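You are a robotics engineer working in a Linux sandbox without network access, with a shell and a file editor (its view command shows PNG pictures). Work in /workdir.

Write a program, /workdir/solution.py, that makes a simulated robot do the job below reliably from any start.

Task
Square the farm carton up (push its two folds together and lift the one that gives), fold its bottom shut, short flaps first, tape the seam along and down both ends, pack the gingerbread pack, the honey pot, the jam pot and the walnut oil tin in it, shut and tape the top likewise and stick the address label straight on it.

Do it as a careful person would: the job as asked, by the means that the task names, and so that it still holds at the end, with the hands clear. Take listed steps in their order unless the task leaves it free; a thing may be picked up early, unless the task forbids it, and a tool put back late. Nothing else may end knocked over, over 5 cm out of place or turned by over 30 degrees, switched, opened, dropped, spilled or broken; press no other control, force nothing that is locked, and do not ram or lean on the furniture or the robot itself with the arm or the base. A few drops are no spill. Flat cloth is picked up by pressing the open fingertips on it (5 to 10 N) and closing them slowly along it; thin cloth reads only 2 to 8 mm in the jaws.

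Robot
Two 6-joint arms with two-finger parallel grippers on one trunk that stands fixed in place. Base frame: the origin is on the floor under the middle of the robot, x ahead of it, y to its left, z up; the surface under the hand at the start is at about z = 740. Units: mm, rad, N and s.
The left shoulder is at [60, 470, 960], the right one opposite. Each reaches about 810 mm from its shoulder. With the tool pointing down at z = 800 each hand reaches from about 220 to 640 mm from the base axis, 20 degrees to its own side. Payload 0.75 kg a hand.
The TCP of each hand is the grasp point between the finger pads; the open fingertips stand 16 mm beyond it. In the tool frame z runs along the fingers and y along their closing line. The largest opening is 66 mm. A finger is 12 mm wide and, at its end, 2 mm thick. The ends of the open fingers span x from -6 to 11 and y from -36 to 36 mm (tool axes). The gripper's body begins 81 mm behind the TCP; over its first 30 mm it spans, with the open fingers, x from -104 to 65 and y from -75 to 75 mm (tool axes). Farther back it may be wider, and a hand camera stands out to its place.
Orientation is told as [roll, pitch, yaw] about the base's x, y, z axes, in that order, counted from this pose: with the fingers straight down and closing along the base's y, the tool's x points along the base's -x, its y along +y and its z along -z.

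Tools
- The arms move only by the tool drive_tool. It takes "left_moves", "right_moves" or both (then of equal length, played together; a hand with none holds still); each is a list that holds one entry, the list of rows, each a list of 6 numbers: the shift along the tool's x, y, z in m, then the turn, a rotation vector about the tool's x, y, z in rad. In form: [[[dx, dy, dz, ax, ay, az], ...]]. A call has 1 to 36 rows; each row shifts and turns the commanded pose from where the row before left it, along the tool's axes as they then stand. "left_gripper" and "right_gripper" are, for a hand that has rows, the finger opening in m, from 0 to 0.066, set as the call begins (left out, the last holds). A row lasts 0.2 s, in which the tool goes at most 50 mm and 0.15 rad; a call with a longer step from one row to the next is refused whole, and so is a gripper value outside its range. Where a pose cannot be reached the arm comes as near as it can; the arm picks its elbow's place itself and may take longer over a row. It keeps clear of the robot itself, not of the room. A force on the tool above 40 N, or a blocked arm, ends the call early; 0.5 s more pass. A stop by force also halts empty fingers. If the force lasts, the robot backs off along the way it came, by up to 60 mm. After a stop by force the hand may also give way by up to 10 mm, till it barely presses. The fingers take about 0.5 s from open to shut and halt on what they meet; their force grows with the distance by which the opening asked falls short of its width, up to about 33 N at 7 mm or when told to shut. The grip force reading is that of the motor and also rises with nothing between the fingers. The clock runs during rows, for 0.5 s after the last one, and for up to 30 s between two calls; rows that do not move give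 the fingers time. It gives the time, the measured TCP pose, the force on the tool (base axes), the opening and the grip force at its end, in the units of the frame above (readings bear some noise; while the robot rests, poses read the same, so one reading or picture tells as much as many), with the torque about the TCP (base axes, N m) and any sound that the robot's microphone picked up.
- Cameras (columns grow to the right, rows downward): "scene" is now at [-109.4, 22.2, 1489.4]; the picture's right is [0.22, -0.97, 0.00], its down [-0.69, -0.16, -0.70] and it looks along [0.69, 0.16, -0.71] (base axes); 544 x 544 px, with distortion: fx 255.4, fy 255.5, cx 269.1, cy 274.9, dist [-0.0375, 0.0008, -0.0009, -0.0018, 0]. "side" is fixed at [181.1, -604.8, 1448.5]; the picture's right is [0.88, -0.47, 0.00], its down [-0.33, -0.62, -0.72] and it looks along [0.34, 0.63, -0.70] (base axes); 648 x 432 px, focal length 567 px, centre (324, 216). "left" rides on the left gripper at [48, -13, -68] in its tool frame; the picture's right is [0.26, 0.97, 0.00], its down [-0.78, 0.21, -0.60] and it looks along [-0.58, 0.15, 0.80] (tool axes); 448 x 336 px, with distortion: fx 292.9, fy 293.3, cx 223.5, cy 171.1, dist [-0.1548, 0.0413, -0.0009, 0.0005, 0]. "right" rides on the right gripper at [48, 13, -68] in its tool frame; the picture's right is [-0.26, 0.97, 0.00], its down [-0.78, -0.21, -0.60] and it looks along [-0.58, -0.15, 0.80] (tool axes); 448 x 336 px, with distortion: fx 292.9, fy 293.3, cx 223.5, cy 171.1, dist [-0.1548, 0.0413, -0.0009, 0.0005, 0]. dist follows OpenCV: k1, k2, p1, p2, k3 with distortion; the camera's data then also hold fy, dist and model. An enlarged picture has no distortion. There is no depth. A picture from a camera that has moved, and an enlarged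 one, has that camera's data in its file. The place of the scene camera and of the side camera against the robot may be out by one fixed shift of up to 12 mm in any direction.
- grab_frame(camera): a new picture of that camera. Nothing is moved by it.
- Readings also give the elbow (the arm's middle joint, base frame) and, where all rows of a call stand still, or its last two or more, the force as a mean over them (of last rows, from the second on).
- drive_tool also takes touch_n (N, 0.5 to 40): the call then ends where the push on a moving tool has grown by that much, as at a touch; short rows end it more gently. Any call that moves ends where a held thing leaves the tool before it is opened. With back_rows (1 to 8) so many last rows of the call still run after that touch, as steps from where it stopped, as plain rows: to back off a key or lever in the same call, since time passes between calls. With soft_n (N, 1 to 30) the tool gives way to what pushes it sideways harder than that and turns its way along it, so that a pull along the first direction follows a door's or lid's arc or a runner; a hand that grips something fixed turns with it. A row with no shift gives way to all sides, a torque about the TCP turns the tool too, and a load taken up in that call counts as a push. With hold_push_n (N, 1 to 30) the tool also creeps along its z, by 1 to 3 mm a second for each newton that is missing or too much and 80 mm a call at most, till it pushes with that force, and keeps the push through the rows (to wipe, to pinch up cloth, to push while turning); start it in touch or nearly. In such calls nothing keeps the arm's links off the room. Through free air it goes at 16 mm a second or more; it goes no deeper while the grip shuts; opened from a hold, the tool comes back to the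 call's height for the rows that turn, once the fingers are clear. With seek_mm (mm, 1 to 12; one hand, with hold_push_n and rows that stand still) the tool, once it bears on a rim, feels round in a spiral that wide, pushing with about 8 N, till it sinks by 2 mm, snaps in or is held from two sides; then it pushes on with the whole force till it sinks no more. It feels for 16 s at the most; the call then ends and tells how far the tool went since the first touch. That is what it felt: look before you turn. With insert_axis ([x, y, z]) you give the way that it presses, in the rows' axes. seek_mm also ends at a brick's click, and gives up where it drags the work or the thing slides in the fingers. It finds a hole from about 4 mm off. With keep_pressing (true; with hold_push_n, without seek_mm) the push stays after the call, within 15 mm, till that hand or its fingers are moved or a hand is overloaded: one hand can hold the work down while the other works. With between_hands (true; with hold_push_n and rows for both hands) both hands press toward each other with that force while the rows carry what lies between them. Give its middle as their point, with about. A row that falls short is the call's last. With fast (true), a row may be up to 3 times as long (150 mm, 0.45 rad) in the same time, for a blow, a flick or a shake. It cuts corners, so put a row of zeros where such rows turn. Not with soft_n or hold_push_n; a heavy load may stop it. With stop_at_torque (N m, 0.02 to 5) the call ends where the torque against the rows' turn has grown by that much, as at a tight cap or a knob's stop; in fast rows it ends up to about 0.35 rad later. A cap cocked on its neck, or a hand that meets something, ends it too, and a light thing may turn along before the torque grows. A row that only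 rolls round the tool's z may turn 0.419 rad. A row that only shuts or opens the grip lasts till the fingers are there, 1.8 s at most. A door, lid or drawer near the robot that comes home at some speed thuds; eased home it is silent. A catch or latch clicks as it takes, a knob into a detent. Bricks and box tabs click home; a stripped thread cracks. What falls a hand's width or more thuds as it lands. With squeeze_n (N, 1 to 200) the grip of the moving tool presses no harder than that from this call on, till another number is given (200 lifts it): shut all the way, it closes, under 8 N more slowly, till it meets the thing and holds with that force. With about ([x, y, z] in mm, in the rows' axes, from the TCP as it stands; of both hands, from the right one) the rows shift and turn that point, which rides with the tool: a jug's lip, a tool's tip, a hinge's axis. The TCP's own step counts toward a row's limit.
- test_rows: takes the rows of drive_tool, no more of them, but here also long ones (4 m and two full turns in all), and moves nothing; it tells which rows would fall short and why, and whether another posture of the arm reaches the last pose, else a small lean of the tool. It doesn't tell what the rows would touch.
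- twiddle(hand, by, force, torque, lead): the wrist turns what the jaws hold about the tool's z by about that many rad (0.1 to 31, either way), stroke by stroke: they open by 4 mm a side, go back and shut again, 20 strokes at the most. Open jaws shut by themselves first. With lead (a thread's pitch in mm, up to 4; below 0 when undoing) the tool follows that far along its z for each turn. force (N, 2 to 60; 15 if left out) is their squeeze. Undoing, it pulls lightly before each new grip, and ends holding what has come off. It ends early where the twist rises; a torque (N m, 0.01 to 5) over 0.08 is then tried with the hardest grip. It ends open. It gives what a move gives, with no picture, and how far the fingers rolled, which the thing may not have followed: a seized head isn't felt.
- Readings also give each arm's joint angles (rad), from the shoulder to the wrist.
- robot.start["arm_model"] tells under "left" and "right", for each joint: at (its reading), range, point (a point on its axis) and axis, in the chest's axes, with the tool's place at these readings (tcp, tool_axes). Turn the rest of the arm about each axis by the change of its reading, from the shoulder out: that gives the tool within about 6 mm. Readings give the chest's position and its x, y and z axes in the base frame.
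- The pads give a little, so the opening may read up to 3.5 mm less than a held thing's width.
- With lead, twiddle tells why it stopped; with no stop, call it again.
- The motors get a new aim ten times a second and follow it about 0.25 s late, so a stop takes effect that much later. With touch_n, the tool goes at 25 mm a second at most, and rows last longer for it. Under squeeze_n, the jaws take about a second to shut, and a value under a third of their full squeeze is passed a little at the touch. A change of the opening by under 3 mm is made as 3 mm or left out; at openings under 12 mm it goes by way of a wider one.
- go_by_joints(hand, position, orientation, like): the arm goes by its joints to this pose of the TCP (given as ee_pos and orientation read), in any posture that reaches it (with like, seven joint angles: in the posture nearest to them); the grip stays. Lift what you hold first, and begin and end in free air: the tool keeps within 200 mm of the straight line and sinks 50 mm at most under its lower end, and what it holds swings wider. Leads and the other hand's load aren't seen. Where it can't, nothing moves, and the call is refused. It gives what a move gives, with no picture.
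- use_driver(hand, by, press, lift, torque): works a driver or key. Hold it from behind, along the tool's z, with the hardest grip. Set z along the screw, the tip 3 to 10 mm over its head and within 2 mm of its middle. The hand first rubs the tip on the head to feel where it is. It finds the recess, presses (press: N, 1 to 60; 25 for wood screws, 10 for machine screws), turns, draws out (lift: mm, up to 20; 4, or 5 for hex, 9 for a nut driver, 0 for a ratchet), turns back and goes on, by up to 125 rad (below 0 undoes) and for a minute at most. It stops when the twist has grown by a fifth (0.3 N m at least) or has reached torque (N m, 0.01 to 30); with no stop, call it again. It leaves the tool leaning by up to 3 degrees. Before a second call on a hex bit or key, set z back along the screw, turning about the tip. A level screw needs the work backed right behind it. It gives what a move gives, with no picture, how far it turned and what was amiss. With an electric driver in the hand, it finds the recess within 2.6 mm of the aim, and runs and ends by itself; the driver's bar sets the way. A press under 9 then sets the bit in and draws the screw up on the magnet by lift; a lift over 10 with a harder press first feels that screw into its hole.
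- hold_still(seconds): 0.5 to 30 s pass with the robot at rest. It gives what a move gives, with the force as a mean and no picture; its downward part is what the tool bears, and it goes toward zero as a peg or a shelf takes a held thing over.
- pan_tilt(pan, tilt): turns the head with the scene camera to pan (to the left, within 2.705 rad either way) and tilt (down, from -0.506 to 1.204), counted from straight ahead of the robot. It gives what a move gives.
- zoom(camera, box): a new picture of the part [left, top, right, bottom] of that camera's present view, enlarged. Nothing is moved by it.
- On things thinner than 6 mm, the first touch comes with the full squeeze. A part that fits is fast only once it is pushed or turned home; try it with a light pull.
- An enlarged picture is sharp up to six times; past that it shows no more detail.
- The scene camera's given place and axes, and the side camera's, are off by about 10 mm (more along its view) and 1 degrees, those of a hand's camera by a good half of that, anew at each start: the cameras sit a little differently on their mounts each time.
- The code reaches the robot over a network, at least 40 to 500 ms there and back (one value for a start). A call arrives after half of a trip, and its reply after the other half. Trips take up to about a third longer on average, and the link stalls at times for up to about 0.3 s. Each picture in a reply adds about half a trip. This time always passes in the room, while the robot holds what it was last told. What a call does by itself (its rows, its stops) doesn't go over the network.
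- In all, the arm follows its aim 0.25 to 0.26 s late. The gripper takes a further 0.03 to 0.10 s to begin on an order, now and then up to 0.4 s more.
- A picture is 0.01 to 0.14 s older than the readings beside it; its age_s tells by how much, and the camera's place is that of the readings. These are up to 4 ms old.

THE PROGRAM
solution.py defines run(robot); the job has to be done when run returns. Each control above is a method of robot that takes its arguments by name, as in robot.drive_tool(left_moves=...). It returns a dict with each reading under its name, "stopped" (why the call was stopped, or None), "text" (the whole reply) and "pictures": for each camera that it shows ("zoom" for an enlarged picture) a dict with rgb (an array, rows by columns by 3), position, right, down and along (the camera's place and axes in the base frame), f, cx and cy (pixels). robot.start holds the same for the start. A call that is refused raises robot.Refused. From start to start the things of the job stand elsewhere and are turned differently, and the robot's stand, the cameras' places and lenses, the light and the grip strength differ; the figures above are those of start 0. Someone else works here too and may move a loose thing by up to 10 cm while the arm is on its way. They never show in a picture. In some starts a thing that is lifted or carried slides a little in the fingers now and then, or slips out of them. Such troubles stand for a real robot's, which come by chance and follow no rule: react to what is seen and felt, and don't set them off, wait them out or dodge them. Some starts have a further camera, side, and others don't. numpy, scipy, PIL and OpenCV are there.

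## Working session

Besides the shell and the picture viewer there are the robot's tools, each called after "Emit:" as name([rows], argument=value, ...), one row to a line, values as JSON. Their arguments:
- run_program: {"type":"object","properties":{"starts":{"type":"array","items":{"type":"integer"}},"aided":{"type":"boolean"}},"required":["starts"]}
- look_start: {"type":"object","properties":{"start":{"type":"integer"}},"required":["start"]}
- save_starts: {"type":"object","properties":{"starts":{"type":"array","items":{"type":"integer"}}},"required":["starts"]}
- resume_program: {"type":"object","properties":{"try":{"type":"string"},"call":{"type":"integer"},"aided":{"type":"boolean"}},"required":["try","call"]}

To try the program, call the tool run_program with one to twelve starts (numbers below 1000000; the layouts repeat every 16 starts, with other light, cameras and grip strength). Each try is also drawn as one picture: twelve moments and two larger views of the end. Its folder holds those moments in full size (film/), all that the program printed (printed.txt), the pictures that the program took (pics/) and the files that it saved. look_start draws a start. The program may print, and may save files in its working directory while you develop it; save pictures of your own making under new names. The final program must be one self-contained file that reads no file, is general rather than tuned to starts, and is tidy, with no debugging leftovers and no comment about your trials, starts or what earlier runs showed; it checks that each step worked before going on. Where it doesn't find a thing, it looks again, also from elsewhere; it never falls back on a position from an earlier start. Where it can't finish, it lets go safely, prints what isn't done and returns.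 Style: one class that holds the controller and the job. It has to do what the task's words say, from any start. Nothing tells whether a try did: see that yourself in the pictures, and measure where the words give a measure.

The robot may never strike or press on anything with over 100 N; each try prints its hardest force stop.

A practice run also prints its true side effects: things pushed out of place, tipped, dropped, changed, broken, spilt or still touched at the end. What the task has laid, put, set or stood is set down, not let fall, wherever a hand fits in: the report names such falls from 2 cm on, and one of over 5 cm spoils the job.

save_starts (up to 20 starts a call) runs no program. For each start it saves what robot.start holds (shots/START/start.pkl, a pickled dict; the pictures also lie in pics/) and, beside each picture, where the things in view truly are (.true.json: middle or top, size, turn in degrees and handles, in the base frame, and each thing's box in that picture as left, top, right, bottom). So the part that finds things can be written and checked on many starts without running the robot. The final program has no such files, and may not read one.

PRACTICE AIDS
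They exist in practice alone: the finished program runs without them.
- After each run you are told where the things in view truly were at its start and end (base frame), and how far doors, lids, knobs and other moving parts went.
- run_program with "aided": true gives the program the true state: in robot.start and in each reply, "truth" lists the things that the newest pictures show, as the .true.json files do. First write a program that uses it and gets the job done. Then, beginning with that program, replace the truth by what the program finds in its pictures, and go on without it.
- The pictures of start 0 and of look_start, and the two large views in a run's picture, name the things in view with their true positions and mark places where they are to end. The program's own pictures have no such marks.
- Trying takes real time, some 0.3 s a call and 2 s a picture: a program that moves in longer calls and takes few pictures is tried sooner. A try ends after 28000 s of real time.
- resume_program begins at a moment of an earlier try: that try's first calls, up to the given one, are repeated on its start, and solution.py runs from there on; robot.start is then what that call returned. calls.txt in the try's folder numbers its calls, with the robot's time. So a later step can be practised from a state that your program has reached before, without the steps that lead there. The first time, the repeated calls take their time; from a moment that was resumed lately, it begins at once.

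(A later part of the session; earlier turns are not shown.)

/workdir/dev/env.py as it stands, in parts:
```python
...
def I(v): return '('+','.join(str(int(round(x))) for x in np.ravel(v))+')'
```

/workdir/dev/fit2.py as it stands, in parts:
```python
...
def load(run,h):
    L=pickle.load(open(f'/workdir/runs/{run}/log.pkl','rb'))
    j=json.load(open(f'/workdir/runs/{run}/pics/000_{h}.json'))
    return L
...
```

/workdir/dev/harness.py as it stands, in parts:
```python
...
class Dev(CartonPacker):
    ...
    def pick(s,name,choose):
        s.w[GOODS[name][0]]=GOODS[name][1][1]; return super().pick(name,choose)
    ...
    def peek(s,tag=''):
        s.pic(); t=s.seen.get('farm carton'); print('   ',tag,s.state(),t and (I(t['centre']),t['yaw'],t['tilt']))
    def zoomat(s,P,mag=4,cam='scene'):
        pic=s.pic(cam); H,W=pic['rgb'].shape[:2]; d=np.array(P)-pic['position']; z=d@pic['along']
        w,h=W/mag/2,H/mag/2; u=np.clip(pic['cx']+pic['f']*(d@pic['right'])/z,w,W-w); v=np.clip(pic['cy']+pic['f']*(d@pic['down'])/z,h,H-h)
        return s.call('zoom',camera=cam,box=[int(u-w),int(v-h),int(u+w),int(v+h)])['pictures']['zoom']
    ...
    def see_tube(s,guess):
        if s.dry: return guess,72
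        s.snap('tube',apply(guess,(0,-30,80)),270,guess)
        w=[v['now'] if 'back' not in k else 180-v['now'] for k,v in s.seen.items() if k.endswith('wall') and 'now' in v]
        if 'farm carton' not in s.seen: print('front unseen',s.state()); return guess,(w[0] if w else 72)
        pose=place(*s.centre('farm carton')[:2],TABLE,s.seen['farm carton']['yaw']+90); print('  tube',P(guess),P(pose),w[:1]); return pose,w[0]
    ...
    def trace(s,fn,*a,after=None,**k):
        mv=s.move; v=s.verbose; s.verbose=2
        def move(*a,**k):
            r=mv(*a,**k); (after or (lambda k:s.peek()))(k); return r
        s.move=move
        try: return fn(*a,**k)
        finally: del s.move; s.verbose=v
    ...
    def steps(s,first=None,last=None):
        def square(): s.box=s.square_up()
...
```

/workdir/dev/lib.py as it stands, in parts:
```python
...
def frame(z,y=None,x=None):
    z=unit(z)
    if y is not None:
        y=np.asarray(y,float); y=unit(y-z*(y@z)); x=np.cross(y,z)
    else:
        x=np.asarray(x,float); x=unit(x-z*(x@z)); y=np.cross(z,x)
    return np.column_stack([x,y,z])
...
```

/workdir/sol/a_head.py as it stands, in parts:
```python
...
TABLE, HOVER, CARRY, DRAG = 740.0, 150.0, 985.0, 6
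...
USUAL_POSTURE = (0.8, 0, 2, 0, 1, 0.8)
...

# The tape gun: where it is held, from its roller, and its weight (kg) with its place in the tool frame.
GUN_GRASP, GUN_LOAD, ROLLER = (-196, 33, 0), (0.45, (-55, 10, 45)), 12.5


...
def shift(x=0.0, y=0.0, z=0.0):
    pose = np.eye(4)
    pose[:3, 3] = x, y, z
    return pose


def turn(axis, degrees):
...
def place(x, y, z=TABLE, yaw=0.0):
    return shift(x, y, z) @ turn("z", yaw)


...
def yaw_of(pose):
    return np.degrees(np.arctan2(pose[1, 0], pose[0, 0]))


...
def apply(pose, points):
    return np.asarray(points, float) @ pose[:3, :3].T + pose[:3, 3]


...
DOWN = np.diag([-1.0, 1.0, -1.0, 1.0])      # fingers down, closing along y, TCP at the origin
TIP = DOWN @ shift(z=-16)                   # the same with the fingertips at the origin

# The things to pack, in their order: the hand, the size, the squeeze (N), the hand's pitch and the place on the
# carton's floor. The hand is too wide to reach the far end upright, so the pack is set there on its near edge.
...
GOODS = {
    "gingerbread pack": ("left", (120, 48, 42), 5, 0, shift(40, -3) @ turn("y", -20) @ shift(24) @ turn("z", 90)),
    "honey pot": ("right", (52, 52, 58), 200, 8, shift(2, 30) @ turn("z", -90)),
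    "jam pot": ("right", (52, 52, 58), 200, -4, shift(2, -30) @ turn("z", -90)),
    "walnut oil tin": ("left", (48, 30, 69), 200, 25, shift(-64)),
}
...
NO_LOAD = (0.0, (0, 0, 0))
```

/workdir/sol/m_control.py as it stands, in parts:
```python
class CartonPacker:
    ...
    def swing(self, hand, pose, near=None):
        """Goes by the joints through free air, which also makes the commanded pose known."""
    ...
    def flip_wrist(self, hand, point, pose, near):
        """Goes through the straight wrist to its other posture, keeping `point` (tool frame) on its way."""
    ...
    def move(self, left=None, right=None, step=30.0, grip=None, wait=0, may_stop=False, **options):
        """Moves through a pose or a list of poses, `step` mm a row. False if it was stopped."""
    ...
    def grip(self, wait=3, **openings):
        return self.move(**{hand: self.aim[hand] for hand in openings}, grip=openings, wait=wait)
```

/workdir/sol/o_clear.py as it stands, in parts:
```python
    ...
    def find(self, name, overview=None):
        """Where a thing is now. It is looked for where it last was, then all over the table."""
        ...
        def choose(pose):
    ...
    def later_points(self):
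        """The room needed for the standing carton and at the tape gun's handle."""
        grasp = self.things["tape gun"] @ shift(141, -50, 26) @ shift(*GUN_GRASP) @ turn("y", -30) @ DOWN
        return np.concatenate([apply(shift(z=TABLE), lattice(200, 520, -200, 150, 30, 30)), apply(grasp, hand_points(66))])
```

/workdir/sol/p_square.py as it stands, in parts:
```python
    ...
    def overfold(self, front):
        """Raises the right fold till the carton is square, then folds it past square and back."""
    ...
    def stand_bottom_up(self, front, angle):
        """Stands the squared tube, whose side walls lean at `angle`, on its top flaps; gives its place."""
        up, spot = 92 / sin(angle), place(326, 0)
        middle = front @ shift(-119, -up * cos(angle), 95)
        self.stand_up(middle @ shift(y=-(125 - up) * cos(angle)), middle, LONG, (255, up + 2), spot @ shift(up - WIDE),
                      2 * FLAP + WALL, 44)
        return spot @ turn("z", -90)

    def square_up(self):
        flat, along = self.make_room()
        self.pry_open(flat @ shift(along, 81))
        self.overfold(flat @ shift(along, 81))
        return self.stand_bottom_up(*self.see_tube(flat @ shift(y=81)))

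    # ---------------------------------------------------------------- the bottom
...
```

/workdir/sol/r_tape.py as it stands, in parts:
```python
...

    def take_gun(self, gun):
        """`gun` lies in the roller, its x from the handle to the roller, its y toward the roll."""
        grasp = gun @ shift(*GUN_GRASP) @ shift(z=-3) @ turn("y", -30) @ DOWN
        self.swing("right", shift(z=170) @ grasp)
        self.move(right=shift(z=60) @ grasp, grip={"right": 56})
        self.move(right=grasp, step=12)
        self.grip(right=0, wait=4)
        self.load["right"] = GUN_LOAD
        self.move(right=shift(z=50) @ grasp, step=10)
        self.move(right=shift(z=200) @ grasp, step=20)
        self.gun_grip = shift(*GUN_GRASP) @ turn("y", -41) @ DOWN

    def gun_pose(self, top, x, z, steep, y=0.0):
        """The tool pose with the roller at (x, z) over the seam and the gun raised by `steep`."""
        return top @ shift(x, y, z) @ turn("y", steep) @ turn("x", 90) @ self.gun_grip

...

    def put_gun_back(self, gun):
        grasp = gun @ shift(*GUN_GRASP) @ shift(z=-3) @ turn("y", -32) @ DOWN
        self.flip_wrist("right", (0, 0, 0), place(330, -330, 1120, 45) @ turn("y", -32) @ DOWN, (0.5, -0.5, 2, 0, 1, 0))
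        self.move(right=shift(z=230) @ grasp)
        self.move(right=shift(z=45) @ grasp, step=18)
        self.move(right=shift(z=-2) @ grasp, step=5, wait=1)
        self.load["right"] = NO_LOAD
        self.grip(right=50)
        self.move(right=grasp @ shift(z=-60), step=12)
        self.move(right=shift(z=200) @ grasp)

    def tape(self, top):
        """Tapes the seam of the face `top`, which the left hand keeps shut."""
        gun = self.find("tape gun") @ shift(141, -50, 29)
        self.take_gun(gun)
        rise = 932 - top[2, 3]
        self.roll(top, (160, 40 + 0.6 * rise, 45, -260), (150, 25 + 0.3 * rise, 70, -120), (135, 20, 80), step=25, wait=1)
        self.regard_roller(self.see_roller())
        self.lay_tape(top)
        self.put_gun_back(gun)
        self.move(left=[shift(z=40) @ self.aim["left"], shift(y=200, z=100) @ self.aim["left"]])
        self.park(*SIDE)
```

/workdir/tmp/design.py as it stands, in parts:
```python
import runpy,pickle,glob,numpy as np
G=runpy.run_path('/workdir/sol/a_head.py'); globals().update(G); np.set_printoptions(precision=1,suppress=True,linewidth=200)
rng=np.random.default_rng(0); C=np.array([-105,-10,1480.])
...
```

```bash
cd /workdir && cat dev/harness.py dev/b dev/dry2.py dev/dry.py dev/env.py dev/mock.py tmp/z.py tmp/t4.py
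```

```text
# ===== dev harness =====
import pickle, sys, traceback
np.set_printoptions(precision=2,suppress=True,linewidth=200)
def I(v): return '('+','.join(str(int(round(x))) for x in np.ravel(v))+')'
def P(p): return I([*p[:2,3],yaw_of(p)])
class Dev(CartonPacker):
    use_truth=True; verbose=1
    def __init__(s,robot,src=None,mark=None):
        s.dry=robot.__class__.__name__=='Fake'
        if src:
            s.marks=pickle.load(open(f'/workdir/runs/{src}/marks.pkl','rb')); n,state=s.marks[mark]
            s.marks={k:v for k,v in s.marks.items() if v[0]<=n}; dry=s.dry
            s.__dict__.update(pickle.loads(state)); s.robot=robot; s.dry=dry; pickle.dump(s.marks,open('marks.pkl','wb'))
        else:
            s.n=0; s.seen={}; s.truth={}; s.marks={}; s.off=np.zeros(2)
            super().__init__(robot); s.note(robot.start)
        s.snaps=0; s.w={'left':66,'right':66}
        if s.dry and not src: s.things=pickle.load(open('/workdir/dev/lay.pkl','rb'))[robot.number%16]; s.things['flat carton']=place(400,-100)
    def note(s,r):
        t=r.get('truth')
        if t:
            t=t['things'] if isinstance(t,dict) and 'things' in t else t
            if isinstance(t,dict): t=[x for v in t.values() for x in (v['things'] if isinstance(v,dict) else v)]
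            s.seen={x['name']:x for x in t}; s.truth.update(s.seen)
    def call(s,control,**k):
        n=len(s.heard); r=super().call(control,**k); s.n+=1; s.note(r)
        who='/'.join(f.name for f in traceback.extract_stack()[:-1] if f.name not in('move','both','grip','roll','swing','call','<lambda>','<module>') and 'solution' in f.filename)[-40:]
        if r.get('stopped'): print(f'  #{s.n} {who} STOPPED',r['stopped'][8:90])
        for key in r:
            if control=='drive_tool' and not key.startswith(('left','right','stops so','chest','head','time','stopped','text','pictures','truth','dry','heard')): print(f'  #{s.n}',key[:40],str(r[key])[:110])
        if len(s.heard)>n: print(f'  #{s.n}',*[h[7:] for h in s.heard[n:]])
        return r
    def move(s,left=None,right=None,**k):
        show=k.pop('show',False); ok=super().move(left,right,**k)
        for h,x in (('left',left),('right',right)):
            if x is not None and (show or s.verbose>1): s.show(h)
        return ok
    def show(s,h):
        p,a=s.pose(h),s.aim[h]
        print(f"#{s.n} {h[0]} p{I(p[:3,3])} e{I(p[:3,3]-a[:3,3])} r{I(np.degrees(rotation_vector(p@inv(a))))} F{I(s.reading[h+'_wrist_force'])} w{s.width(h)}")
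    def mark(s,name):
        st={k:v for k,v in s.__dict__.items() if k not in('robot','marks') and not callable(v)}; st['reading']={k:v for k,v in s.reading.items() if k!='pictures'}
        s.marks[name]=(s.n,pickle.dumps(st)); pickle.dump(s.marks,open('marks.pkl','wb'))
        print(f"== {name} {s.n}")
    # dry-run stand-ins
    def measured_joints(s,h): return s.joints[h] if s.dry and h in s.joints else super().measured_joints(h)
    def width(s,h): return s.w[h] if s.dry else super().width(h)
    def pick(s,name,choose):
        s.w[GOODS[name][0]]=GOODS[name][1][1]; return super().pick(name,choose)
    def look(s,c,r):
        if s.dry: return {'pose':shift(-109,0,1490)@turn('z',-90)@turn('x',-141),'f':340.,'cx':272.,'cy':272.,'rgb':np.ones((544,544,3),np.float32)}
        return super().look(c,r)
    def look_closely(s,name,pose): return (s.things[name],1) if s.dry else super().look_closely(name,pose)
    def drag(s,way):
        super().drag(way)
        if s.dry: s.things['flat carton']=way[-1]
    def begin(s):
        if s.dry: return s.park(*SIDE)
        s.aim_head(); s.calibrate(); s.survey(); s.pic()
        k=[k for k in GOODS if k in s.truth]
        if k: s.off=np.median([s.things[n][:2,3]-s.truth[n]['centre'][:2] for n in k],0)
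        s.mark('cal')
    def pic(s,cam='scene'): return s.call('grab_frame',camera=cam)['pictures'][cam]
    def state(s):
        return ' '.join(f"{''.join(w[0] for w in k.split()[2:4])}={t['now']:.0f}" for k,t in sorted(s.seen.items()) if 'now' in t)
    def peek(s,tag=''):
        s.pic(); t=s.seen.get('farm carton'); print('   ',tag,s.state(),t and (I(t['centre']),t['yaw'],t['tilt']))
    def zoomat(s,P,mag=4,cam='scene'):
        pic=s.pic(cam); H,W=pic['rgb'].shape[:2]; d=np.array(P)-pic['position']; z=d@pic['along']
        w,h=W/mag/2,H/mag/2; u=np.clip(pic['cx']+pic['f']*(d@pic['right'])/z,w,W-w); v=np.clip(pic['cy']+pic['f']*(d@pic['down'])/z,h,H-h)
        return s.call('zoom',camera=cam,box=[int(u-w),int(v-h),int(u+w),int(v+h)])['pictures']['zoom']
    def snap(s,tag,centre,radius,extra=None):
        s.pic(); seen=dict(s.seen); p=s.look(centre,radius); s.seen={**seen,**s.seen}
        pickle.dump((tag,dict(p,rgb=p['rgb'].astype(np.float16)),s.seen,s.off,extra,{h:(s.pose(h),s.width(h)) for h in SIDE},s.things),open(f'snap_{s.n:03d}_{tag}.pkl','wb'))
        return p
    def centre(s,k): return np.array(s.seen[k]['centre'],float)+(*s.off,0)
    def see_tube(s,guess):
        if s.dry: return guess,72
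        s.snap('tube',apply(guess,(0,-30,80)),270,guess)
        w=[v['now'] if 'back' not in k else 180-v['now'] for k,v in s.seen.items() if k.endswith('wall') and 'now' in v]
        if 'farm carton' not in s.seen: print('front unseen',s.state()); return guess,(w[0] if w else 72)
        pose=place(*s.centre('farm carton')[:2],TABLE,s.seen['farm carton']['yaw']+90); print('  tube',P(guess),P(pose),w[:1]); return pose,w[0]
    def see_box(s,posture,guess):
        if s.dry: return guess
        s.snap(posture,apply(guess,(0,0,120)),230,guess)
        for pair in (('farm carton','farm carton back wall'),('farm carton left wall','farm carton right wall')):
            if all(k in s.seen for k in pair):
                a,b=(s.centre(k) for k in pair); c=(a+b)/2
                yaw=s.seen['farm carton']['yaw'] if 'farm carton' in s.seen and posture!='lying' else np.degrees(np.arctan2(*(b-a)[1::-1]))+90*(pair[0]=='farm carton')
                pose=place(*c[:2],TABLE,yaw_of(guess)+wrap(yaw-yaw_of(guess),180)); break
        else:
            pose=guess; print('  (unseen)')
            if 'farm carton' in s.seen and posture!='lying':
                c=s.centre('farm carton'); pose=place(*c[:2],TABLE,yaw_of(guess)+wrap(s.seen['farm carton']['yaw']-yaw_of(guess),180))
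                pose=min((pose@shift(y=y) for y in (-82,82)),key=lambda p:distance(p,guess))
        print('  ',s.n,posture,P(pose),s.state()); return pose
    def see_roller(s,top=None):
        est=(s.pose('right')@inv(s.gun_grip))[:3,3]
        if s.dry: return est
        s.snap('roller',apply(s.pose('right')@inv(s.gun_grip),(-90,20,0)),170,s.gun_grip); t=s.seen.get('red tape gun')
        if not t: print('    gun unseen'); return est
        c=s.centre('red tape gun'); h=np.array(t['handles'][0])-t['centre']
        al=np.degrees(np.arctan2(h[2],-h[0])+np.arctan2(17,93))
        p=apply(shift(*c)@turn('y',al),(141,0,-50)); p[1]=c[1]-h[1]*141/93
        print('    roller',I(p if top is None else apply(inv(top),p)),'-est',I(p-est),'al',round(al),'side',h[1]); return p
    def trace(s,fn,*a,after=None,**k):
        mv=s.move; v=s.verbose; s.verbose=2
        def move(*a,**k):
            r=mv(*a,**k); (after or (lambda k:s.peek()))(k); return r
        s.move=move
        try: return fn(*a,**k)
        finally: del s.move; s.verbose=v
    def goods(s,box=None):
        s.pic(); box=np.eye(4) if box is None else box
        print('    ',*[f"{k[:3]}{I(apply(inv(box),s.centre(k)))}y{t['yaw']:.0f}t{t['tilt']}" for k,t in s.seen.items() if k in GOODS])
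    def steps(s,first=None,last=None):
        def square(): s.box=s.square_up()
        def bottom(): s.top=s.shut_bottom(s.box)
        def top():
            s.shut_top(s.see_box('upright',BOX_SPOT)@shift(z=113)); s.top=s.see_box('upright',BOX_SPOT)@shift(z=113)
        def label(): s.stick_label(); s.see_box('upright',BOX_SPOT)
        S=dict(cal=s.begin,standing=square,shut=bottom,taped=lambda:s.tape(s.top),over=s.turn_over,packed=s.pack_all,topshut=top,taped2=lambda:s.tape(s.top),label=label)
        K=list(S)
        for k in K[K.index(first)+1 if first else 0:K.index(last)+1 if last else None]:
            try: S[k]()
            except Failed as e:
                if s.dry: raise
                print('FAILED',k,e,[f.name for f in traceback.extract_tb(e.__traceback__)][1:]); [s.show(h) for h in SIDE]; s.peek(); s.look((350,-20,850),260)
                if 'side' in s.robot.start.get('pictures',{}): s.pic('side')
                return
            if k!='cal': s.mark(k)
#!/bin/bash
# build solution.py = sol parts + harness + experiment from stdin (or -r: the last one), then dry-run
if [ "$2" != "-r" ]; then cat > /workdir/tmp/exp.py; fi
cat /workdir/sol/[a-y]_*.py /workdir/dev/harness.py /workdir/tmp/exp.py > /workdir/solution.py; python3 /workdir/dev/dry2.py $1
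import sys,re,pickle,os,io,contextlib,runpy,glob,json,traceback
import numpy as np
src=open('/workdir/solution.py').read(); G=runpy.run_path('/workdir/solution.py')
st=pickle.load(open('/workdir/shots/%s/start.pkl'%(sys.argv[1] if len(sys.argv)>1 else 12),'rb'))
st['truth']=[x for f in glob.glob('/workdir/shots/%s/pics/*.true.json'%(sys.argv[1] if len(sys.argv)>1 else 12)) for x in json.load(open(f))['things']]
class Fake:
    start=st; number=int(sys.argv[1])
    class Refused(Exception): pass
    def __getattr__(s,name):
        def f(**k):
            r={'stopped':None,'text':'','dry':1}
            if 'camera' in k: r['pictures']={k['camera']:st['pictures'][k['camera']],'zoom':st['pictures'][k['camera']]}
            return r
        return f
os.chdir('/workdir/tmp'); out=io.StringIO()
try:
    with contextlib.redirect_stdout(out): G['run'](Fake())
    print('dry ok')
except Exception as e:
    tb=traceback.extract_tb(e.__traceback__); print('DRY FAIL',repr(e),[f'{t.name}:{t.line[:70]}' for t in tb[1:4]])
if len(sys.argv)>2: print(out.getvalue())
m=re.search(r"Dev\(robot,'(\w+)','(\w+)'\)",src)
if m: print('resume',m[1],pickle.load(open(f'/workdir/runs/{m[1]}/marks.pkl','rb'))[m[2]][0])
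import sys, runpy, io, contextlib
sys.path.insert(0,'/workdir/dev')
from lib import *
class Fake:
    class Refused(Exception): pass
    def __init__(s,start):
        s.start=start; s.base={k:v for k,v in start.items() if k not in('pictures','truth')}
        s.q={h:np.delete(start[h+'_joint angles'],2) for h in SIDE}; s.c={h:fk(h,s.q[h])[:2] for h in SIDE}; s.n=0
    def rep(s):
        r=dict(s.base); r['stopped']=None; r['text']=''; s.n+=1
        for h in SIDE:
            r[h+'_ee_pos']=list(s.c[h][0]); r[h+'_orientation']=list(to_rpy(s.c[h][1])); r[h+'_joint angles']=list(np.insert(s.q[h],2,0))
        return r
    def drive_tool(s,**k):
        for h in SIDE:
            bad=0;big=0
            for i,w in enumerate(k.get(h+'_moves',[[]])[0]):
                p,R=s.c[h]; p=p+R@A(w[:3])*1000; R=R@Rot.from_rotvec(w[3:]).as_matrix(); s.c[h]=(p,R)
                S=ik(h,p,R); q=min(S,key=lambda q:np.abs(q-s.q[h]).max()) if S else None
                if q is None or np.abs(q-s.q[h]).max()>1.5:
                    if not bad: print('DRY call',s.n+1,h,'row',i+1,'unreachable',I(p),'last q',s.q[h].round(2),'alts',S,file=sys.stderr)
                    bad=1
                if q is not None: big=max(big,np.abs(q-s.q[h]).max()); s.q[h]=q
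            if big>0.5: print('DRY call',s.n+1,h,'joint jump',round(big,2),s.q[h].round(2),file=sys.stderr)
        return s.rep()
    def go_by_joints(s,hand,position,orientation,like=None):
        R=from_rpy(orientation); S=ik(hand,position,R); l=s.q[hand] if like is None else np.delete(like,2)
        if not S: print('DRY joints unreachable',position,file=sys.stderr)
        else: s.q[hand]=min(S,key=lambda q:np.abs(q-l).sum())
        s.c[hand]=(A(position),R); return s.rep()
    def grab_frame(s,camera):
        r=s.rep(); r['pictures']={camera:P0[camera]}; return r
    def zoom(s,camera,box):
        r=s.rep(); r['pictures']={'zoom':P0[camera]}; return r
    def pan_tilt(s,**k): return s.rep()
    def hold_still(s,**k): return s.rep()
import json,glob
st=pickle.load(open('/workdir/shots/%s/start.pkl'%(sys.argv[1] if len(sys.argv)>1 else 8),'rb')); P0=st['pictures']
st['truth']=[x for f in glob.glob('/workdir/shots/%s/pics/*.true.json'%(sys.argv[1] if len(sys.argv)>1 else 8)) for x in (lambda t:t['things'] if isinstance(t,dict) else t)(json.load(open(f)))]
src=open('/workdir/solution.py').read(); m=re.search(r"Dev\(robot,'(\w+)',(\d+)\)",src)
f=Fake(st)
if m:
    l=[l for l in pickle.load(open(f'/workdir/runs/{m[1]}/log.pkl','rb')) if l[0]==int(m[2])][-1]
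    st.update(l[1]); f=Fake(st); f.c=dict(l[2]); f.n=int(m[2])
os.chdir('/workdir/tmp')
with contextlib.redirect_stdout(io.StringIO()):
    runpy.run_path('/workdir/solution.py')['run'](f)
print('dry ok',{h:f.q[h].round(2) for h in SIDE})
import pickle,glob,numpy as np,cv2,sys,time,json
exec(''.join(open(f).read() for f in sorted(glob.glob('/workdir/sol/[a-y]_*.py')))); np.set_printoptions(precision=2,suppress=True,linewidth=200)
def f32(p): return dict(p,rgb=p['rgb'].astype(np.float32))
def img(p): return np.clip(p['rgb']*130,0,255).astype(np.uint8).copy()
def draw(im,p,faces,c=(0,255,255)):
    for f in project(p,faces): cv2.polylines(im,[np.round(f*16).astype(np.int32)],True,c,1,cv2.LINE_AA,4)
    return im
def sheet(T,cols=4,w=375,name='m'):
    T=[cv2.resize(t,(w,w*t.shape[0]//t.shape[1]),interpolation=cv2.INTER_AREA) for t in T]; T+=[T[0]*0]*(-len(T)%cols)
    cv2.imwrite(f'/workdir/tmp/{name}.png',np.vstack([np.hstack(T[i:i+cols]) for i in range(0,len(T),cols)])[...,::-1])
def blank():
    c=CartonPacker.__new__(CartonPacker); c.errors=np.zeros(len(ERROR_SPREAD)); return c
def I(v): return '('+','.join(str(int(round(x))) for x in np.ravel(v))+')'
exec(open('/workdir/dev/env.py').read())
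L=pickle.load(open('/workdir/dev/lay.pkl','rb'))
L[1]['label']=place(548,150); L[4]['poster']=place(640,0); L[4]['flat carton']=place(330,22,TABLE,-17); L[12]['flat carton']=place(400,-121); L[12]['label']=place(498,200)
class Mock(CartonPacker):
    def __init__(s,n):
        st=pickle.load(open('/workdir/shots/12/start.pkl','rb'))
        class R:
            start=st
            def __getattr__(r,name): return lambda **k:{'stopped':None,'text':''}
        super().__init__(R()); s.things=dict(L[n]); s.w={'left':66,'right':66}; s.out=[]; s.rows=0
        s.pic={'pose':shift(-109,0,1490)@turn('z',-90)@turn('x',-141),'f':340.,'cx':272.,'cy':272.,'rgb':np.ones((544,544,3),np.float32)}
    def measured_joints(s,h): return s.joints[h] if h in s.joints else super().measured_joints(h)
    def look(s,*a): return s.pic
    def look_closely(s,name,pose): return s.things[name],1
    def pick(s,name,choose):
        s.w[GOODS[name][0]]=GOODS[name][1][1]; return super().pick(name,choose)
    def width(s,h): return s.w[h]
    def move_aside(s,name,k):
        a=s.things[name]; super().move_aside(name,k); b=s.things[name]; s.out.append(f'{name[:3]}{I(a[:2,3])}>{I([*b[:2,3],yaw_of(b)])}')
    def drag(s,way):
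        super().drag(way); s.things['flat carton']=way[-1]; s.out.append(f'drag{I([*way[-1][:2,3],yaw_of(way[-1])])}')
import glob,sys
from PIL import Image
# z.py n cols [width]: sheet of the last n zoom pictures of the last run
D=sorted(glob.glob('/workdir/runs/*'))[-1] if len(sys.argv)<5 else sorted(glob.glob('/workdir/runs/'+sys.argv[4]+'*'))[-1]
n,c=int(sys.argv[1]),int(sys.argv[2]); w=int(sys.argv[3]) if len(sys.argv)>3 else 1400//c
fs=sorted(glob.glob(D+'/pics/*zoom*.png'),key=lambda f:int(f.split('/')[-1].split('_')[0]))[-n:]
im=Image.new('RGB',(w*c,w*-(-len(fs)//c)))
for i,f in enumerate(fs):
    a=Image.open(f); m=min(a.size); a=a.crop(((a.width-m)//2,(a.height-m)//2,(a.width+m)//2,(a.height+m)//2)); im.paste(a.resize((w,w),Image.LANCZOS),(i%c*w,i//c*w))
im.save('/workdir/tmp/m.png'); print(D,len(fs))
exec(open('/workdir/dev/mock.py').read())
for n in (map(int,sys.argv[1:]) if sys.argv[1:] else range(16)):
    m=Mock(n); t0=time.time(); r=''
    try:
        m.park(*SIDE); flat,along=m.make_room(); r=f"OK {along} gap{gap(m.work_points(flat,along),m.obstacles(*GOODS)):.0f}"
        for name in GOODS: m.pack(name,place(352,-15))
    except Failed as e: r+=f' FAIL {e}'
    print(n,*m.out,r,f'{time.time()-t0:.0f}s')
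```

```bash
cd /workdir && python3 - <<'E'
import re
s=open('sol/r_tape.py').read()
a=s.index('    def take_gun'); b=s.index('    def gun_pose')
s=s[:a]+'''    def gun_handle(self, gun, raised=0.0):
        """The upright hand at the handle of the gun, which is raised by this angle about its nose."""
        handle = apply(gun @ shift(*GUN_NOSE) @ turn("y", raised), np.subtract(GUN_GRASP, GUN_NOSE))
        return place(*handle, yaw_of(gun)) @ DOWN

    def take_gun(self, gun):
        """Lifts the gun by its handle. It tips in the fingers till the handle rests against the hand."""
        self.swing("right", shift(z=HOVER) @ self.gun_handle(gun), USUAL_POSTURE)
        self.move(right=shift(z=60) @ self.gun_handle(gun), grip={"right": 56})
        self.move(right=shift(z=-3) @ self.gun_handle(gun), step=12)
        self.grip(right=0, wait=4)
        self.load["right"] = GUN_LOAD
        self.move(right=[self.gun_handle(gun, raised) for raised in range(0, 46, 5)], step=14)
        self.move(right=shift(z=80) @ self.aim["right"], step=20)
        self.gun_grip = shift(*GUN_GRASP) @ turn("y", -41) @ DOWN

'''+s[b:]
a=s.index('    def put_gun_back'); b=s.index('    def tape(')
s=s[:a]+'''    def put_gun_back(self, gun):
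        self.flip_wrist("right", (0, 0, 0), place(330, -330, 1120, 45) @ turn("y", -10) @ DOWN, (0.5, -0.5, 2, 0, 1, 0))
        self.move(right=shift(z=90) @ self.gun_handle(gun, 41))
        self.move(right=shift(z=20) @ self.gun_handle(gun, 41), step=18)
        self.move(right=[self.gun_handle(gun, raised) for raised in range(41, 0, -5)] + [shift(z=-4) @ self.gun_handle(gun)],
                  step=9, wait=1)
        self.load["right"] = NO_LOAD
        self.grip(right=50)
        self.move(right=[shift(z=z) @ self.gun_handle(gun) for z in (50, HOVER)], step=16)

'''+s[b:]
s=s.replace('self.find("tape gun") @ shift(141, -50, 29)','self.find("tape gun") @ GUN_ROLLER')
open('sol/r_tape.py','w').write(s)
s=open('sol/o_clear.py').read()
s=s.replace('''        grasp = self.things["tape gun"] @ shift(141, -50, 26) @ shift(*GUN_GRASP) @ turn("y", -30) @ DOWN
''','''        grasp = self.gun_handle(self.things["tape gun"] @ GUN_ROLLER)
''')
open('sol/o_clear.py','w').write(s)
s=open('sol/a_head.py').read()
s=s.replace('''# The tape gun: where it is held, from its roller, and its weight (kg) with its place in the tool frame.
GUN_GRASP, GUN_LOAD, ROLLER = (-196, 33, 0), (0.45, (-55, 10, 45)), 12.5
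''','''# The lying tape gun: its grasp and its nose from the roller, and its weight (kg) with its place in the tool frame.
GUN_GRASP, GUN_NOSE, GUN_LOAD = (-196, 33, 0), (12, 0, -29), (0.45, (-55, 10, 45))
''')
s=s.replace('''TIP = DOWN @ shift(z=-16)                   # the same with the fingertips at the origin
''','''TIP = DOWN @ shift(z=-16)                   # the same with the fingertips at the origin
GUN_ROLLER = shift(141, -50, 29)            # from the middle of the lying gun
''')
open('sol/a_head.py','w').write(s)
E
grep -n ROLLER sol/*.py | head; dev/b 12 -r; for i in 0 1 2 3 4 5 6 7 8 9 10 11 13 14 15; do echo -n "$i "; python3 dev/dry2.py $i; done
```

```text
sol/a_head.py:111:GUN_ROLLER = shift(141, -50, 29)            # from the middle of the lying gun
sol/o_clear.py:206:        grasp = self.gun_handle(self.things["tape gun"] @ GUN_ROLLER)
sol/r_tape.py:64:        gun = self.find("tape gun") @ GUN_ROLLER
dry ok
0 dry ok
1 DRY FAIL Failed("the left hand can't reach a pose") ['run:Dev(robot).steps()', 'steps:try: S[k]()', "label:def label(): s.stick_label(); s.see_box('upright',BOX_SPOT)"]
2 dry ok
3 dry ok
4 dry ok
5 dry ok
6 dry ok
7 DRY FAIL Failed("the walnut oil tin can't be picked up") ['run:Dev(robot).steps()', 'steps:try: S[k]()', 'square:def square(): s.box=s.square_up()']
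8 DRY FAIL Failed("the walnut oil tin can't be picked up") ['run:Dev(robot).steps()', 'steps:try: S[k]()', 'square:def square(): s.box=s.square_up()']
9 dry ok
10 dry ok
11 dry ok
13 dry ok
14 dry ok
15 dry ok
```

```bash
cd /workdir
python3 - <<'E'
exec(open('/workdir/dev/env.py').read())
L=pickle.load(open('/workdir/dev/lay.pkl','rb'))
for n in range(16):
    print(n,*[f"{k[:4]}{I([*p[:2,3],yaw_of(p)])}" for k,p in L[n].items() if k!='platform'])
E
```

```text
0 ging(371,338,119) waln(270,254,-99) hone(317,-242,121) jam (633,-263,-9) tape(455,-436,4) labe(545,270,-12) post(721,45,-2) flat(456,11,79)
1 ging(327,157,119) waln(377,294,-36) hone(379,-433,-105) jam (498,-404,65) tape(478,-558,6) labe(450,-520,0) post(760,-171,3) flat(455,-170,2)
2 ging(274,55,98) waln(444,340,4) hone(322,-289,-107) jam (443,-315,-101) tape(498,-454,2) labe(556,194,0) post(684,27,4) flat(446,-63,-2)
3 ging(309,289,-1) waln(292,142,-47) hone(238,-318,131) jam (433,-260,-171) tape(349,-500,-1) labe(483,211,27) post(642,-123,-6) flat(359,-83,-83)
4 ging(310,414,126) waln(342,295,13) hone(361,-263,77) jam (251,-282,-79) tape(414,-443,4) labe(533,188,24) post(450,-520,0) flat(330,25,164)
5 ging(317,349,128) waln(268,179,74) hone(341,-358,92) jam (490,-348,-120) tape(398,-516,10) labe(473,260,9) post(651,-160,8) flat(431,-130,-4)
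6 ging(251,327,-13) waln(313,449,-149) hone(218,-236,55) jam (384,-225,-70) tape(398,-383,10) labe(384,306,14) post(540,17,6) flat(328,-1,-9)
7 ging(386,346,-158) waln(630,96,21) hone(367,-349,76) jam (553,-354,-130) tape(426,-564,6) labe(470,191,-4) post(724,-112,-3) flat(343,-79,-7)
8 ging(372,336,129) waln(431,117,152) hone(328,-372,-177) jam (514,-386,-32) tape(466,-510,6) labe(547,197,6) post(766,-132,3) flat(452,-122,0)
9 ging(307,352,-106) waln(287,227,71) hone(291,-316,-117) jam (568,-313,-39) tape(466,-489,-9) labe(448,257,15) post(615,79,-7) flat(422,-40,-14)
10 ging(279,168,160) waln(340,261,65) hone(214,-417,2) jam (308,-415,-97) tape(430,-586,-8) labe(539,67,9) post(593,-219,-14) flat(305,-130,23)
11 ging(387,260,153) waln(571,112,166) hone(315,-330,-44) jam (462,-335,-163) tape(344,-482,-8) labe(538,275,-32) post(568,-187,0) flat(298,-37,-9)
12 ging(360,322,-69) waln(252,181,102) hone(310,-380,-90) jam (384,-382,-62) tape(422,-518,5) labe(514,202,3) post(743,-119,1) flat(404,-123,-179)
13 ging(252,254,-9) waln(340,421,-41) hone(326,-258,-73) jam (480,-259,-63) tape(452,-415,5) labe(521,265,16) post(587,-122,15) flat(319,-38,12)
14 ging(352,246,-10) waln(383,86,-2) hone(360,-451,-60) jam (452,-417,-36) tape(529,-605,-4) labe(639,120,25) post(673,-263,10) flat(480,-170,3)
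15 ging(268,350,-80) waln(287,206,-134) hone(379,-346,-155) jam (284,-328,17) tape(462,-470,-4) labe(475,213,1) post(540,-124,8) flat(326,-63,-4)
```

Emit:
run_program(starts=[12], aided=true)

```text
start 12: the program ran to its end; ended at 341 s after 198 calls; force stops 0; side effects: none; picture: runs/088_start12/film.png
truly, at the start (base frame, mm): farm carton middle [400.0, -40.0, 742.0], turned -90.0 degrees; gingerbread pack middle [360.0, 322.0, 761.0], turned -69.0 degrees; farm carton inside top [350.0, -40.0, 823.0], turned -90.0 degrees; honey pot middle [310.0, -380.0, 769.0], turned -90.0 degrees; jam pot middle [384.0, -382.0, 769.0], turned -62.0 degrees; walnut oil tin middle [252.0, 181.0, 774.0], turned 102.0 degrees; address label middle [498.0, 200.0, 815.0], turned -90.0 degrees; label feeder middle [531.0, 200.0, 777.0], turned -90.0 degrees; farm carton left wall middle [400.0, -10.0, 748.0], turned to 2.0 degrees (shut 90.0, open 0.0); farm carton left bottom flap middle [308.0, -10.0, 748.0], turned to 0.0 degrees (shut 90.0, open 0.0); farm carton left top flap middle [492.0, -10.0, 748.0], turned to 0.0 degrees (shut 90.0, open 0.0); farm carton front bottom flap middle [304.0, -40.0, 742.0], turned to 0.0 degrees (shut 90.0, open 0.0); farm carton front top flap middle [496.0, -40.0, 742.0], turned to 0.0 degrees (shut 90.0, open 0.0); farm carton back bottom flap middle [304.0, -200.0, 751.0], turned to 0.0 degrees (shut 90.0, open 0.0); farm carton back wall middle [400.0, -200.0, 751.0], turned to 178.0 degrees (shut 90.0, open 0.0); farm carton back top flap middle [496.0, -200.0, 751.0], turned to 0.0 degrees (shut 90.0, open 0.0)
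truly, at the end (base frame, mm): farm carton middle [333.0, -4.0, 876.0], turned -91.0 degrees; gingerbread pack middle [360.0, 322.0, 761.0], turned -69.0 degrees; farm carton inside top [414.0, -5.0, 926.0], turned -91.0 degrees; honey pot middle [477.0, -632.0, 769.0], turned -90.0 degrees; jam pot middle [376.0, -630.0, 769.0], turned -62.0 degrees; walnut oil tin middle [301.0, 254.0, 774.0], turned 90.0 degrees; address label middle [498.0, 200.0, 815.0], turned -90.0 degrees; farm carton right bottom flap middle [414.0, -77.0, 931.0], turned to 86.8 degrees (shut 90.0, open 0.0); farm carton right wall middle [413.0, -118.0, 876.0], turned to 89.3 degrees (shut 90.0, open 0.0); farm carton back bottom flap middle [471.0, -8.0, 964.0], turned to 38.8 degrees (shut 90.0, open 0.0); farm carton front bottom flap middle [332.0, -4.0, 973.0], turned to -1.5 degrees (shut 90.0, open 0.0); farm carton back wall middle [496.0, -8.0, 876.0], turned to 90.7 degrees (shut 90.0, open 0.0); farm carton left bottom flap middle [415.0, 65.0, 932.0], turned to 85.3 degrees (shut 90.0, open 0.0); farm carton right top flap middle [413.0, -118.0, 784.0], turned to -0.1 degrees (shut 90.0, open 0.0); farm carton left wall middle [417.0, 106.0, 876.0], turned to 89.3 degrees (shut 90.0, open 0.0); farm carton back top flap middle [496.0, -8.0, 780.0], turned to 0.9 degrees (shut 90.0, open 0.0)
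truly, parts that move: farm carton left wall turns from 90 (shut) to 0 (open) degrees: 2 at the start, 2 to 130.7 on the way, 89.3 at the end; farm carton left bottom flap turns from 90 (shut) to 0 (open) degrees: 0 at the start, -0.6 to 115.3 on the way, 85.3 at the end; farm carton left top flap turns from 90 (shut) to 0 (open) degrees: 0 at the start, 0 to 0 on the way, 0 at the end; farm carton front bottom flap turns from 90 (shut) to 0 (open) degrees: 0 at the start, -8.9 to 2.3 on the way, -1.5 at the end; farm carton front top flap turns from 90 (shut) to 0 (open) degrees: 0 at the start, -2.1 to 1.7 on the way, 1.7 at the end; farm carton back bottom flap turns from 90 (shut) to 0 (open) degrees: 0 at the start, -9.1 to 79.8 on the way, 38.8 at the end; farm carton back wall turns from 90 (shut) to 0 (open) degrees: 178 at the start, 49.3 to 178 on the way, 90.7 at the end; farm carton back top flap turns from 90 (shut) to 0 (open) degrees: 0 at the start, 0 to 1 on the way, 0.9 at the end
== cal 60
  tube (402,-69,-5) (400,-75,-5) [72.7]
== standing 149
   153 legs (397,-6,-89) lb=-1 lw=82 rb=0 rw=82
   166 legs (404,3,-87) lb=-1 lw=87 rb=64 rw=87
   177 legs (413,-6,-92) bb=-1 bw=94 fb=-1 ft=0 lb=57 lt=0 lw=86 rb=56 rw=86
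   195 legs (413,-6,-91) bb=39 bt=1 bw=91 fb=-2 lb=85 lw=89 rb=87 rt=-0 rw=89
FAILED shut the right hand can't reach [ 336.  -14. 1061.] ['bottom', 'shut_bottom', 'turn_by_flap', 'move', 'move', 'plan_rows']
#195 l p(300,260,1100) e(0,0,0) r(0,0,0) F(1,1,-6) w30.5
#195 r p(413,-172,1073) e(-3,-2,-1) r(0,1,0) F(4,3,0) w0.0
     bb=39 bt=1 bw=91 fb=-2 lb=85 lw=89 rb=87 rt=-0 rw=89 ('(333,-4,876)', -91.0, 90)
```

View /workdir/runs/088_start12/film.png

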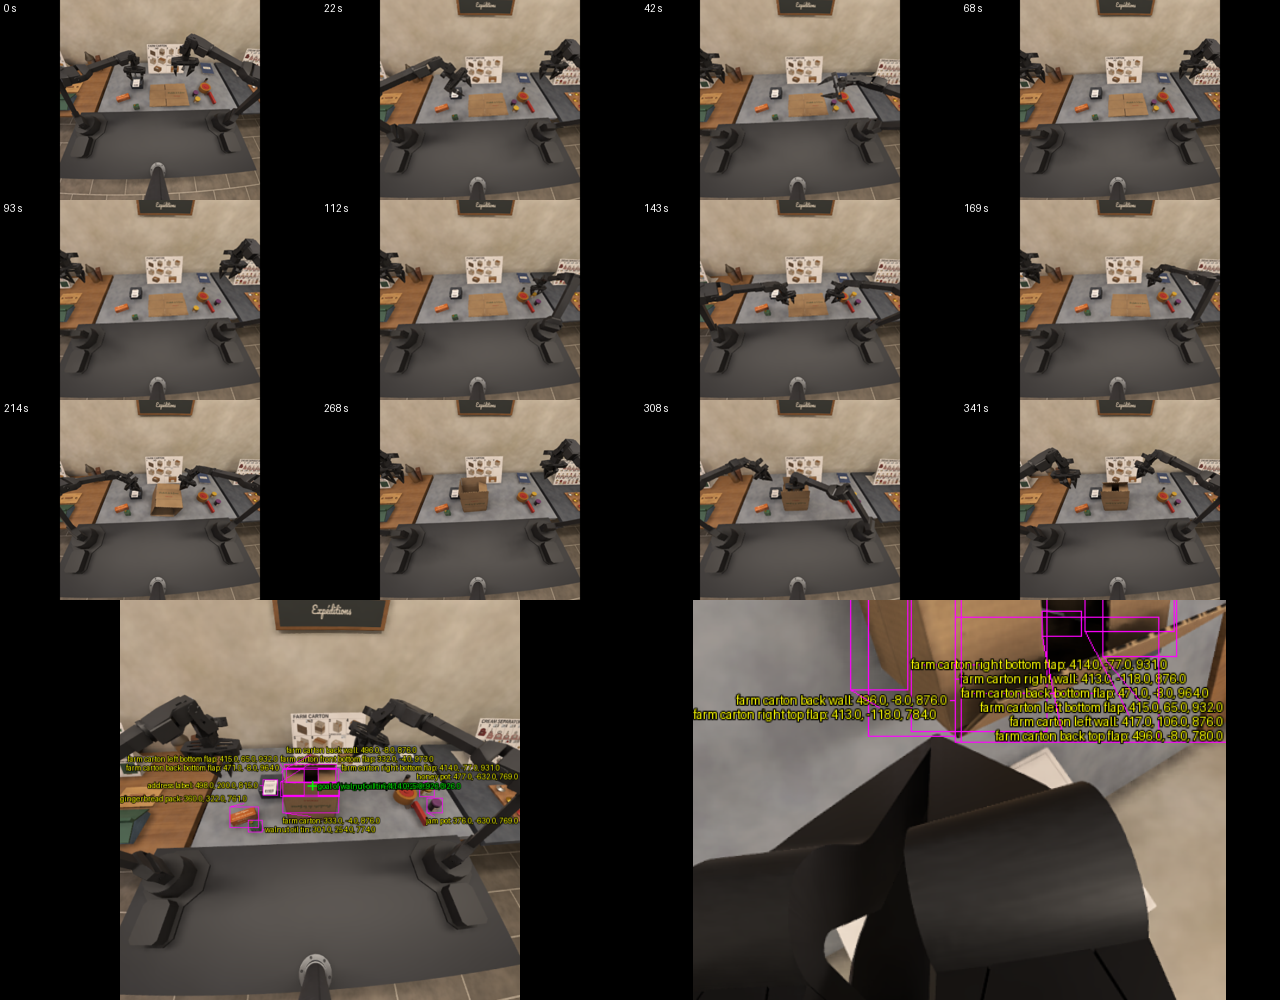

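```bash
cd /workdir
python3 - <<'E'
s=open('sol/p_square.py').read()
s=s.replace('''        self.overfold(flat @ shift(along, 81))
        return self.stand_bottom_up(*self.see_tube(flat @ shift(y=81)))
''','''        self.overfold(flat @ shift(along, 81))
        return flat @ shift(y=81)
''')
open('sol/p_square.py','w').write(s)
s=open('dev/harness.py').read()
s=s.replace('''        def square(): s.box=s.square_up()
''','''        def square(): s.front=s.square_up()
        def stand(): s.box=s.stand_bottom_up(*s.see_tube(s.front))
''').replace("standing=square,","squared=square,standing=stand,")
s=s.replace("s.w[GOODS[name][0]]=GOODS[name][1][1]; return super().pick(name,choose)","""def chosen(pose):
            h=choose(pose); s.w[GOODS[name][0]]=GOODS[name][1][int(abs(h[1,1])>0.7)]; return h
        return super().pick(name,chosen)""")
open('dev/harness.py','w').write(s)
exec(open('/workdir/dev/env.py').read())
L=pickle.load(open('/workdir/dev/lay.pkl','rb'))
L[1]['label']=place(548,150); L[4]['poster']=place(640,0)
pickle.dump(L,open('/workdir/dev/lay.pkl','wb'))
E
dev/b 12 <<'E'
def run(robot):
    d=Dev(robot,'088_start12','cal')
    if d.dry: d.things['flat carton']=place(400,-100); d.things=pickle.load(open('/workdir/dev/lay.pkl','rb'))[12]; d.things['flat carton']=place(400,-100)
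    d.steps('cal','squared')
    def after(k):
        d.peek(); print('     ',[ (k[12:],I(t['centre'])) for k,t in d.seen.items() if 'wall' in k])
        d.zoomat((380,-20,850),1.8,'side')
    d.trace(d.stand_bottom_up,*d.see_tube(d.front),after=after)
E
```

```text
dry ok
resume 088_start12 60
```

Emit:
resume_program(try="088_start12", call=60, aided=true)

```text
start 12: the program ran to its end; ended at 225 s after 101 calls; force stops 0; side effects: none; picture: runs/089_start12/film.png
truly, at the start (base frame, mm): farm carton middle [400.0, -40.0, 742.0], turned -90.0 degrees; gingerbread pack middle [360.0, 322.0, 761.0], turned -69.0 degrees; farm carton inside top [350.0, -40.0, 823.0], turned -90.0 degrees; honey pot middle [310.0, -380.0, 769.0], turned -90.0 degrees; jam pot middle [384.0, -382.0, 769.0], turned -62.0 degrees; walnut oil tin middle [252.0, 181.0, 774.0], turned 102.0 degrees; address label middle [498.0, 200.0, 815.0], turned -90.0 degrees; label feeder middle [531.0, 200.0, 777.0], turned -90.0 degrees; farm carton left wall middle [400.0, -10.0, 748.0], turned to 2.0 degrees (shut 90.0, open 0.0); farm carton left bottom flap middle [308.0, -10.0, 748.0], turned to 0.0 degrees (shut 90.0, open 0.0); farm carton left top flap middle [492.0, -10.0, 748.0], turned to 0.0 degrees (shut 90.0, open 0.0); farm carton front bottom flap middle [304.0, -40.0, 742.0], turned to 0.0 degrees (shut 90.0, open 0.0); farm carton front top flap middle [496.0, -40.0, 742.0], turned to 0.0 degrees (shut 90.0, open 0.0); farm carton back bottom flap middle [304.0, -200.0, 751.0], turned to 0.0 degrees (shut 90.0, open 0.0); farm carton back wall middle [400.0, -200.0, 751.0], turned to 178.0 degrees (shut 90.0, open 0.0); farm carton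 back top flap middle [496.0, -200.0, 751.0], turned to 0.0 degrees (shut 90.0, open 0.0)
truly, at the end (base frame, mm): farm carton middle [302.0, 4.0, 876.0], turned -87.0 degrees; gingerbread pack middle [360.0, 322.0, 761.0], turned -69.0 degrees; farm carton inside top [384.0, 8.0, 926.0], turned -87.0 degrees; honey pot middle [478.0, -631.0, 769.0], turned -90.0 degrees; jam pot middle [376.0, -630.0, 769.0], turned -62.0 degrees; walnut oil tin middle [300.0, 255.0, 774.0], turned 90.0 degrees; address label middle [498.0, 200.0, 815.0], turned -90.0 degrees; farm carton left bottom flap middle [379.0, 109.0, 969.0], turned to 0.0 degrees (shut 90.0, open 0.0); farm carton right bottom flap middle [389.0, -115.0, 969.0], turned to -0.7 degrees (shut 90.0, open 0.0); farm carton front bottom flap middle [303.0, 4.0, 973.0], turned to 1.2 degrees (shut 90.0, open 0.0); farm carton back bottom flap middle [465.0, -9.0, 973.0], turned to 0.4 degrees (shut 90.0, open 0.0); farm carton left wall middle [379.0, 109.0, 876.0], turned to 82.3 degrees (shut 90.0, open 0.0); farm carton right wall middle [389.0, -114.0, 876.0], turned to 82.3 degrees (shut 90.0, open 0.0); farm carton back wall middle [465.0, -9.0, 876.0], turned to 97.7 degrees (shut 90.0, open 0.0); farm carton left top flap middle [379.0, 109.0, 784.0], turned to 0.0 degrees (shut 90.0, open 0.0); farm carton right top flap middle [389.0, -114.0, 784.0], turned to -0.0 degrees (shut 90.0, open 0.0)
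truly, parts that move: farm carton left wall turns from 90 (shut) to 0 (open) degrees: 2 at the start, 2 to 130.4 on the way, 82.3 at the end; farm carton left bottom flap turns from 90 (shut) to 0 (open) degrees: 0 at the start, 0 to 4.9 on the way, 0 at the end; farm carton left top flap turns from 90 (shut) to 0 (open) degrees: 0 at the start, 0 to 0 on the way, 0 at the end; farm carton front bottom flap turns from 90 (shut) to 0 (open) degrees: 0 at the start, -0.1 to 2.2 on the way, 1.2 at the end; farm carton front top flap turns from 90 (shut) to 0 (open) degrees: 0 at the start, 0 to 0.6 on the way, 0.6 at the end; farm carton back bottom flap turns from 90 (shut) to 0 (open) degrees: 0 at the start, 0 to 0.5 on the way, 0.4 at the end; farm carton back wall turns from 90 (shut) to 0 (open) degrees: 178 at the start, 49.6 to 178 on the way, 97.7 at the end; farm carton back top flap turns from 90 (shut) to 0 (open) degrees: 0 at the start, 0 to 0 on the way, 0 at the end
== squared 129
  tube (403,-67,-4) (401,-72,-5) [71.5]
#134 l p(238,12,884) e(-2,-1,-2) r(0,0,0) F(0,-2,4) w65.9
#134 r p(219,-207,884) e(-1,-1,-1) r(0,0,0) F(0,1,5) w65.7
     bb=0 bw=108 fb=0 lb=0 lt=0 lw=72 rb=-0 rt=-0 rw=72 ('(402,-72,742)', -95.0, 0)
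      [('right wall', '(390,-209,819)'), ('left wall', '(410,14,820)'), ('back wall', '(398,-123,897)')]
#138 l p(290,19,832) e(1,1,-3) r(0,0,0) F(-2,5,3) w65.9
#138 r p(269,-201,834) e(-1,0,-1) r(0,0,0) F(-2,-5,3) w65.7
     bb=0 bt=0 bw=108 fb=0 ft=1 lb=0 lt=0 lw=72 rb=-0 ('(402,-72,742)', -95.0, 0)
      [('left wall', '(410,14,820)'), ('back wall', '(398,-123,897)')]
#142 l p(293,19,833) e(4,2,-2) r(0,0,0) F(0,3,5) w2.9
#142 r p(271,-199,835) e(1,3,0) r(1,0,-1) F(-2,-5,3) w2.7
     bb=0 bt=0 bw=93 fb=2 ft=1 lb=5 lt=0 lw=87 rb=0 ('(406,-95,744)', -95.0, 2)
      [('left wall', '(413,13,826)'), ('back wall', '(400,-102,907)')]
#146 l p(332,112,1018) e(1,2,-1) r(0,0,0) F(-13,12,-6) w2.4
#146 r p(332,-111,1019) e(1,-1,0) r(0,0,0) F(-12,-10,-5) w2.4
     bb=0 bw=90 fb=1 lb=0 lt=0 lw=90 rb=1 rt=-0 rw=90 ('(272,0,879)', -90.0, 76)
      [('left wall', '(351,111,900)'), ('right wall', '(351,-112,899)'), ('back wall', '(431,-1,919)')]
#150 l p(343,113,1004) e(0,3,12) r(-1,0,0) F(4,-2,20) w2.4
#150 r p(343,-112,1005) e(0,-2,13) r(1,-1,0) F(7,5,24) w2.5
     bb=0 bw=90 fb=1 lb=0 lt=0 lw=90 rb=-1 rt=-0 rw=90 ('(271,1,870)', -90.0, 81)
      [('left wall', '(352,112,883)'), ('right wall', '(351,-112,883)'), ('back wall', '(432,-1,896)')]
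#154 l p(346,112,989) e(3,2,-3) r(0,0,0) F(-3,3,2) w50.4
#154 r p(346,-112,989) e(3,-2,-3) r(0,0,0) F(3,2,4) w49.8
     bb=0 bw=98 fb=1 lb=0 lt=0 lw=82 rb=-1 rt=-0 rw=82 ('(302,4,876)', -87.0, 90)
      [('left wall', '(379,109,876)'), ('right wall', '(389,-114,876)'), ('back wall', '(465,-9,876)')]
#158 l p(348,109,1053) e(0,-1,-2) r(0,0,0) F(12,-12,6) w50.4
#158 r p(348,-110,1055) e(0,0,0) r(0,0,0) F(11,12,7) w49.8
     bb=0 bw=98 fb=1 lb=0 lt=0 lw=82 rb=-1 rt=-0 rw=82 ('(302,4,876)', -87.0, 90)
      [('left wall', '(379,109,876)'), ('right wall', '(389,-114,876)'), ('back wall', '(465,-9,876)')]
```

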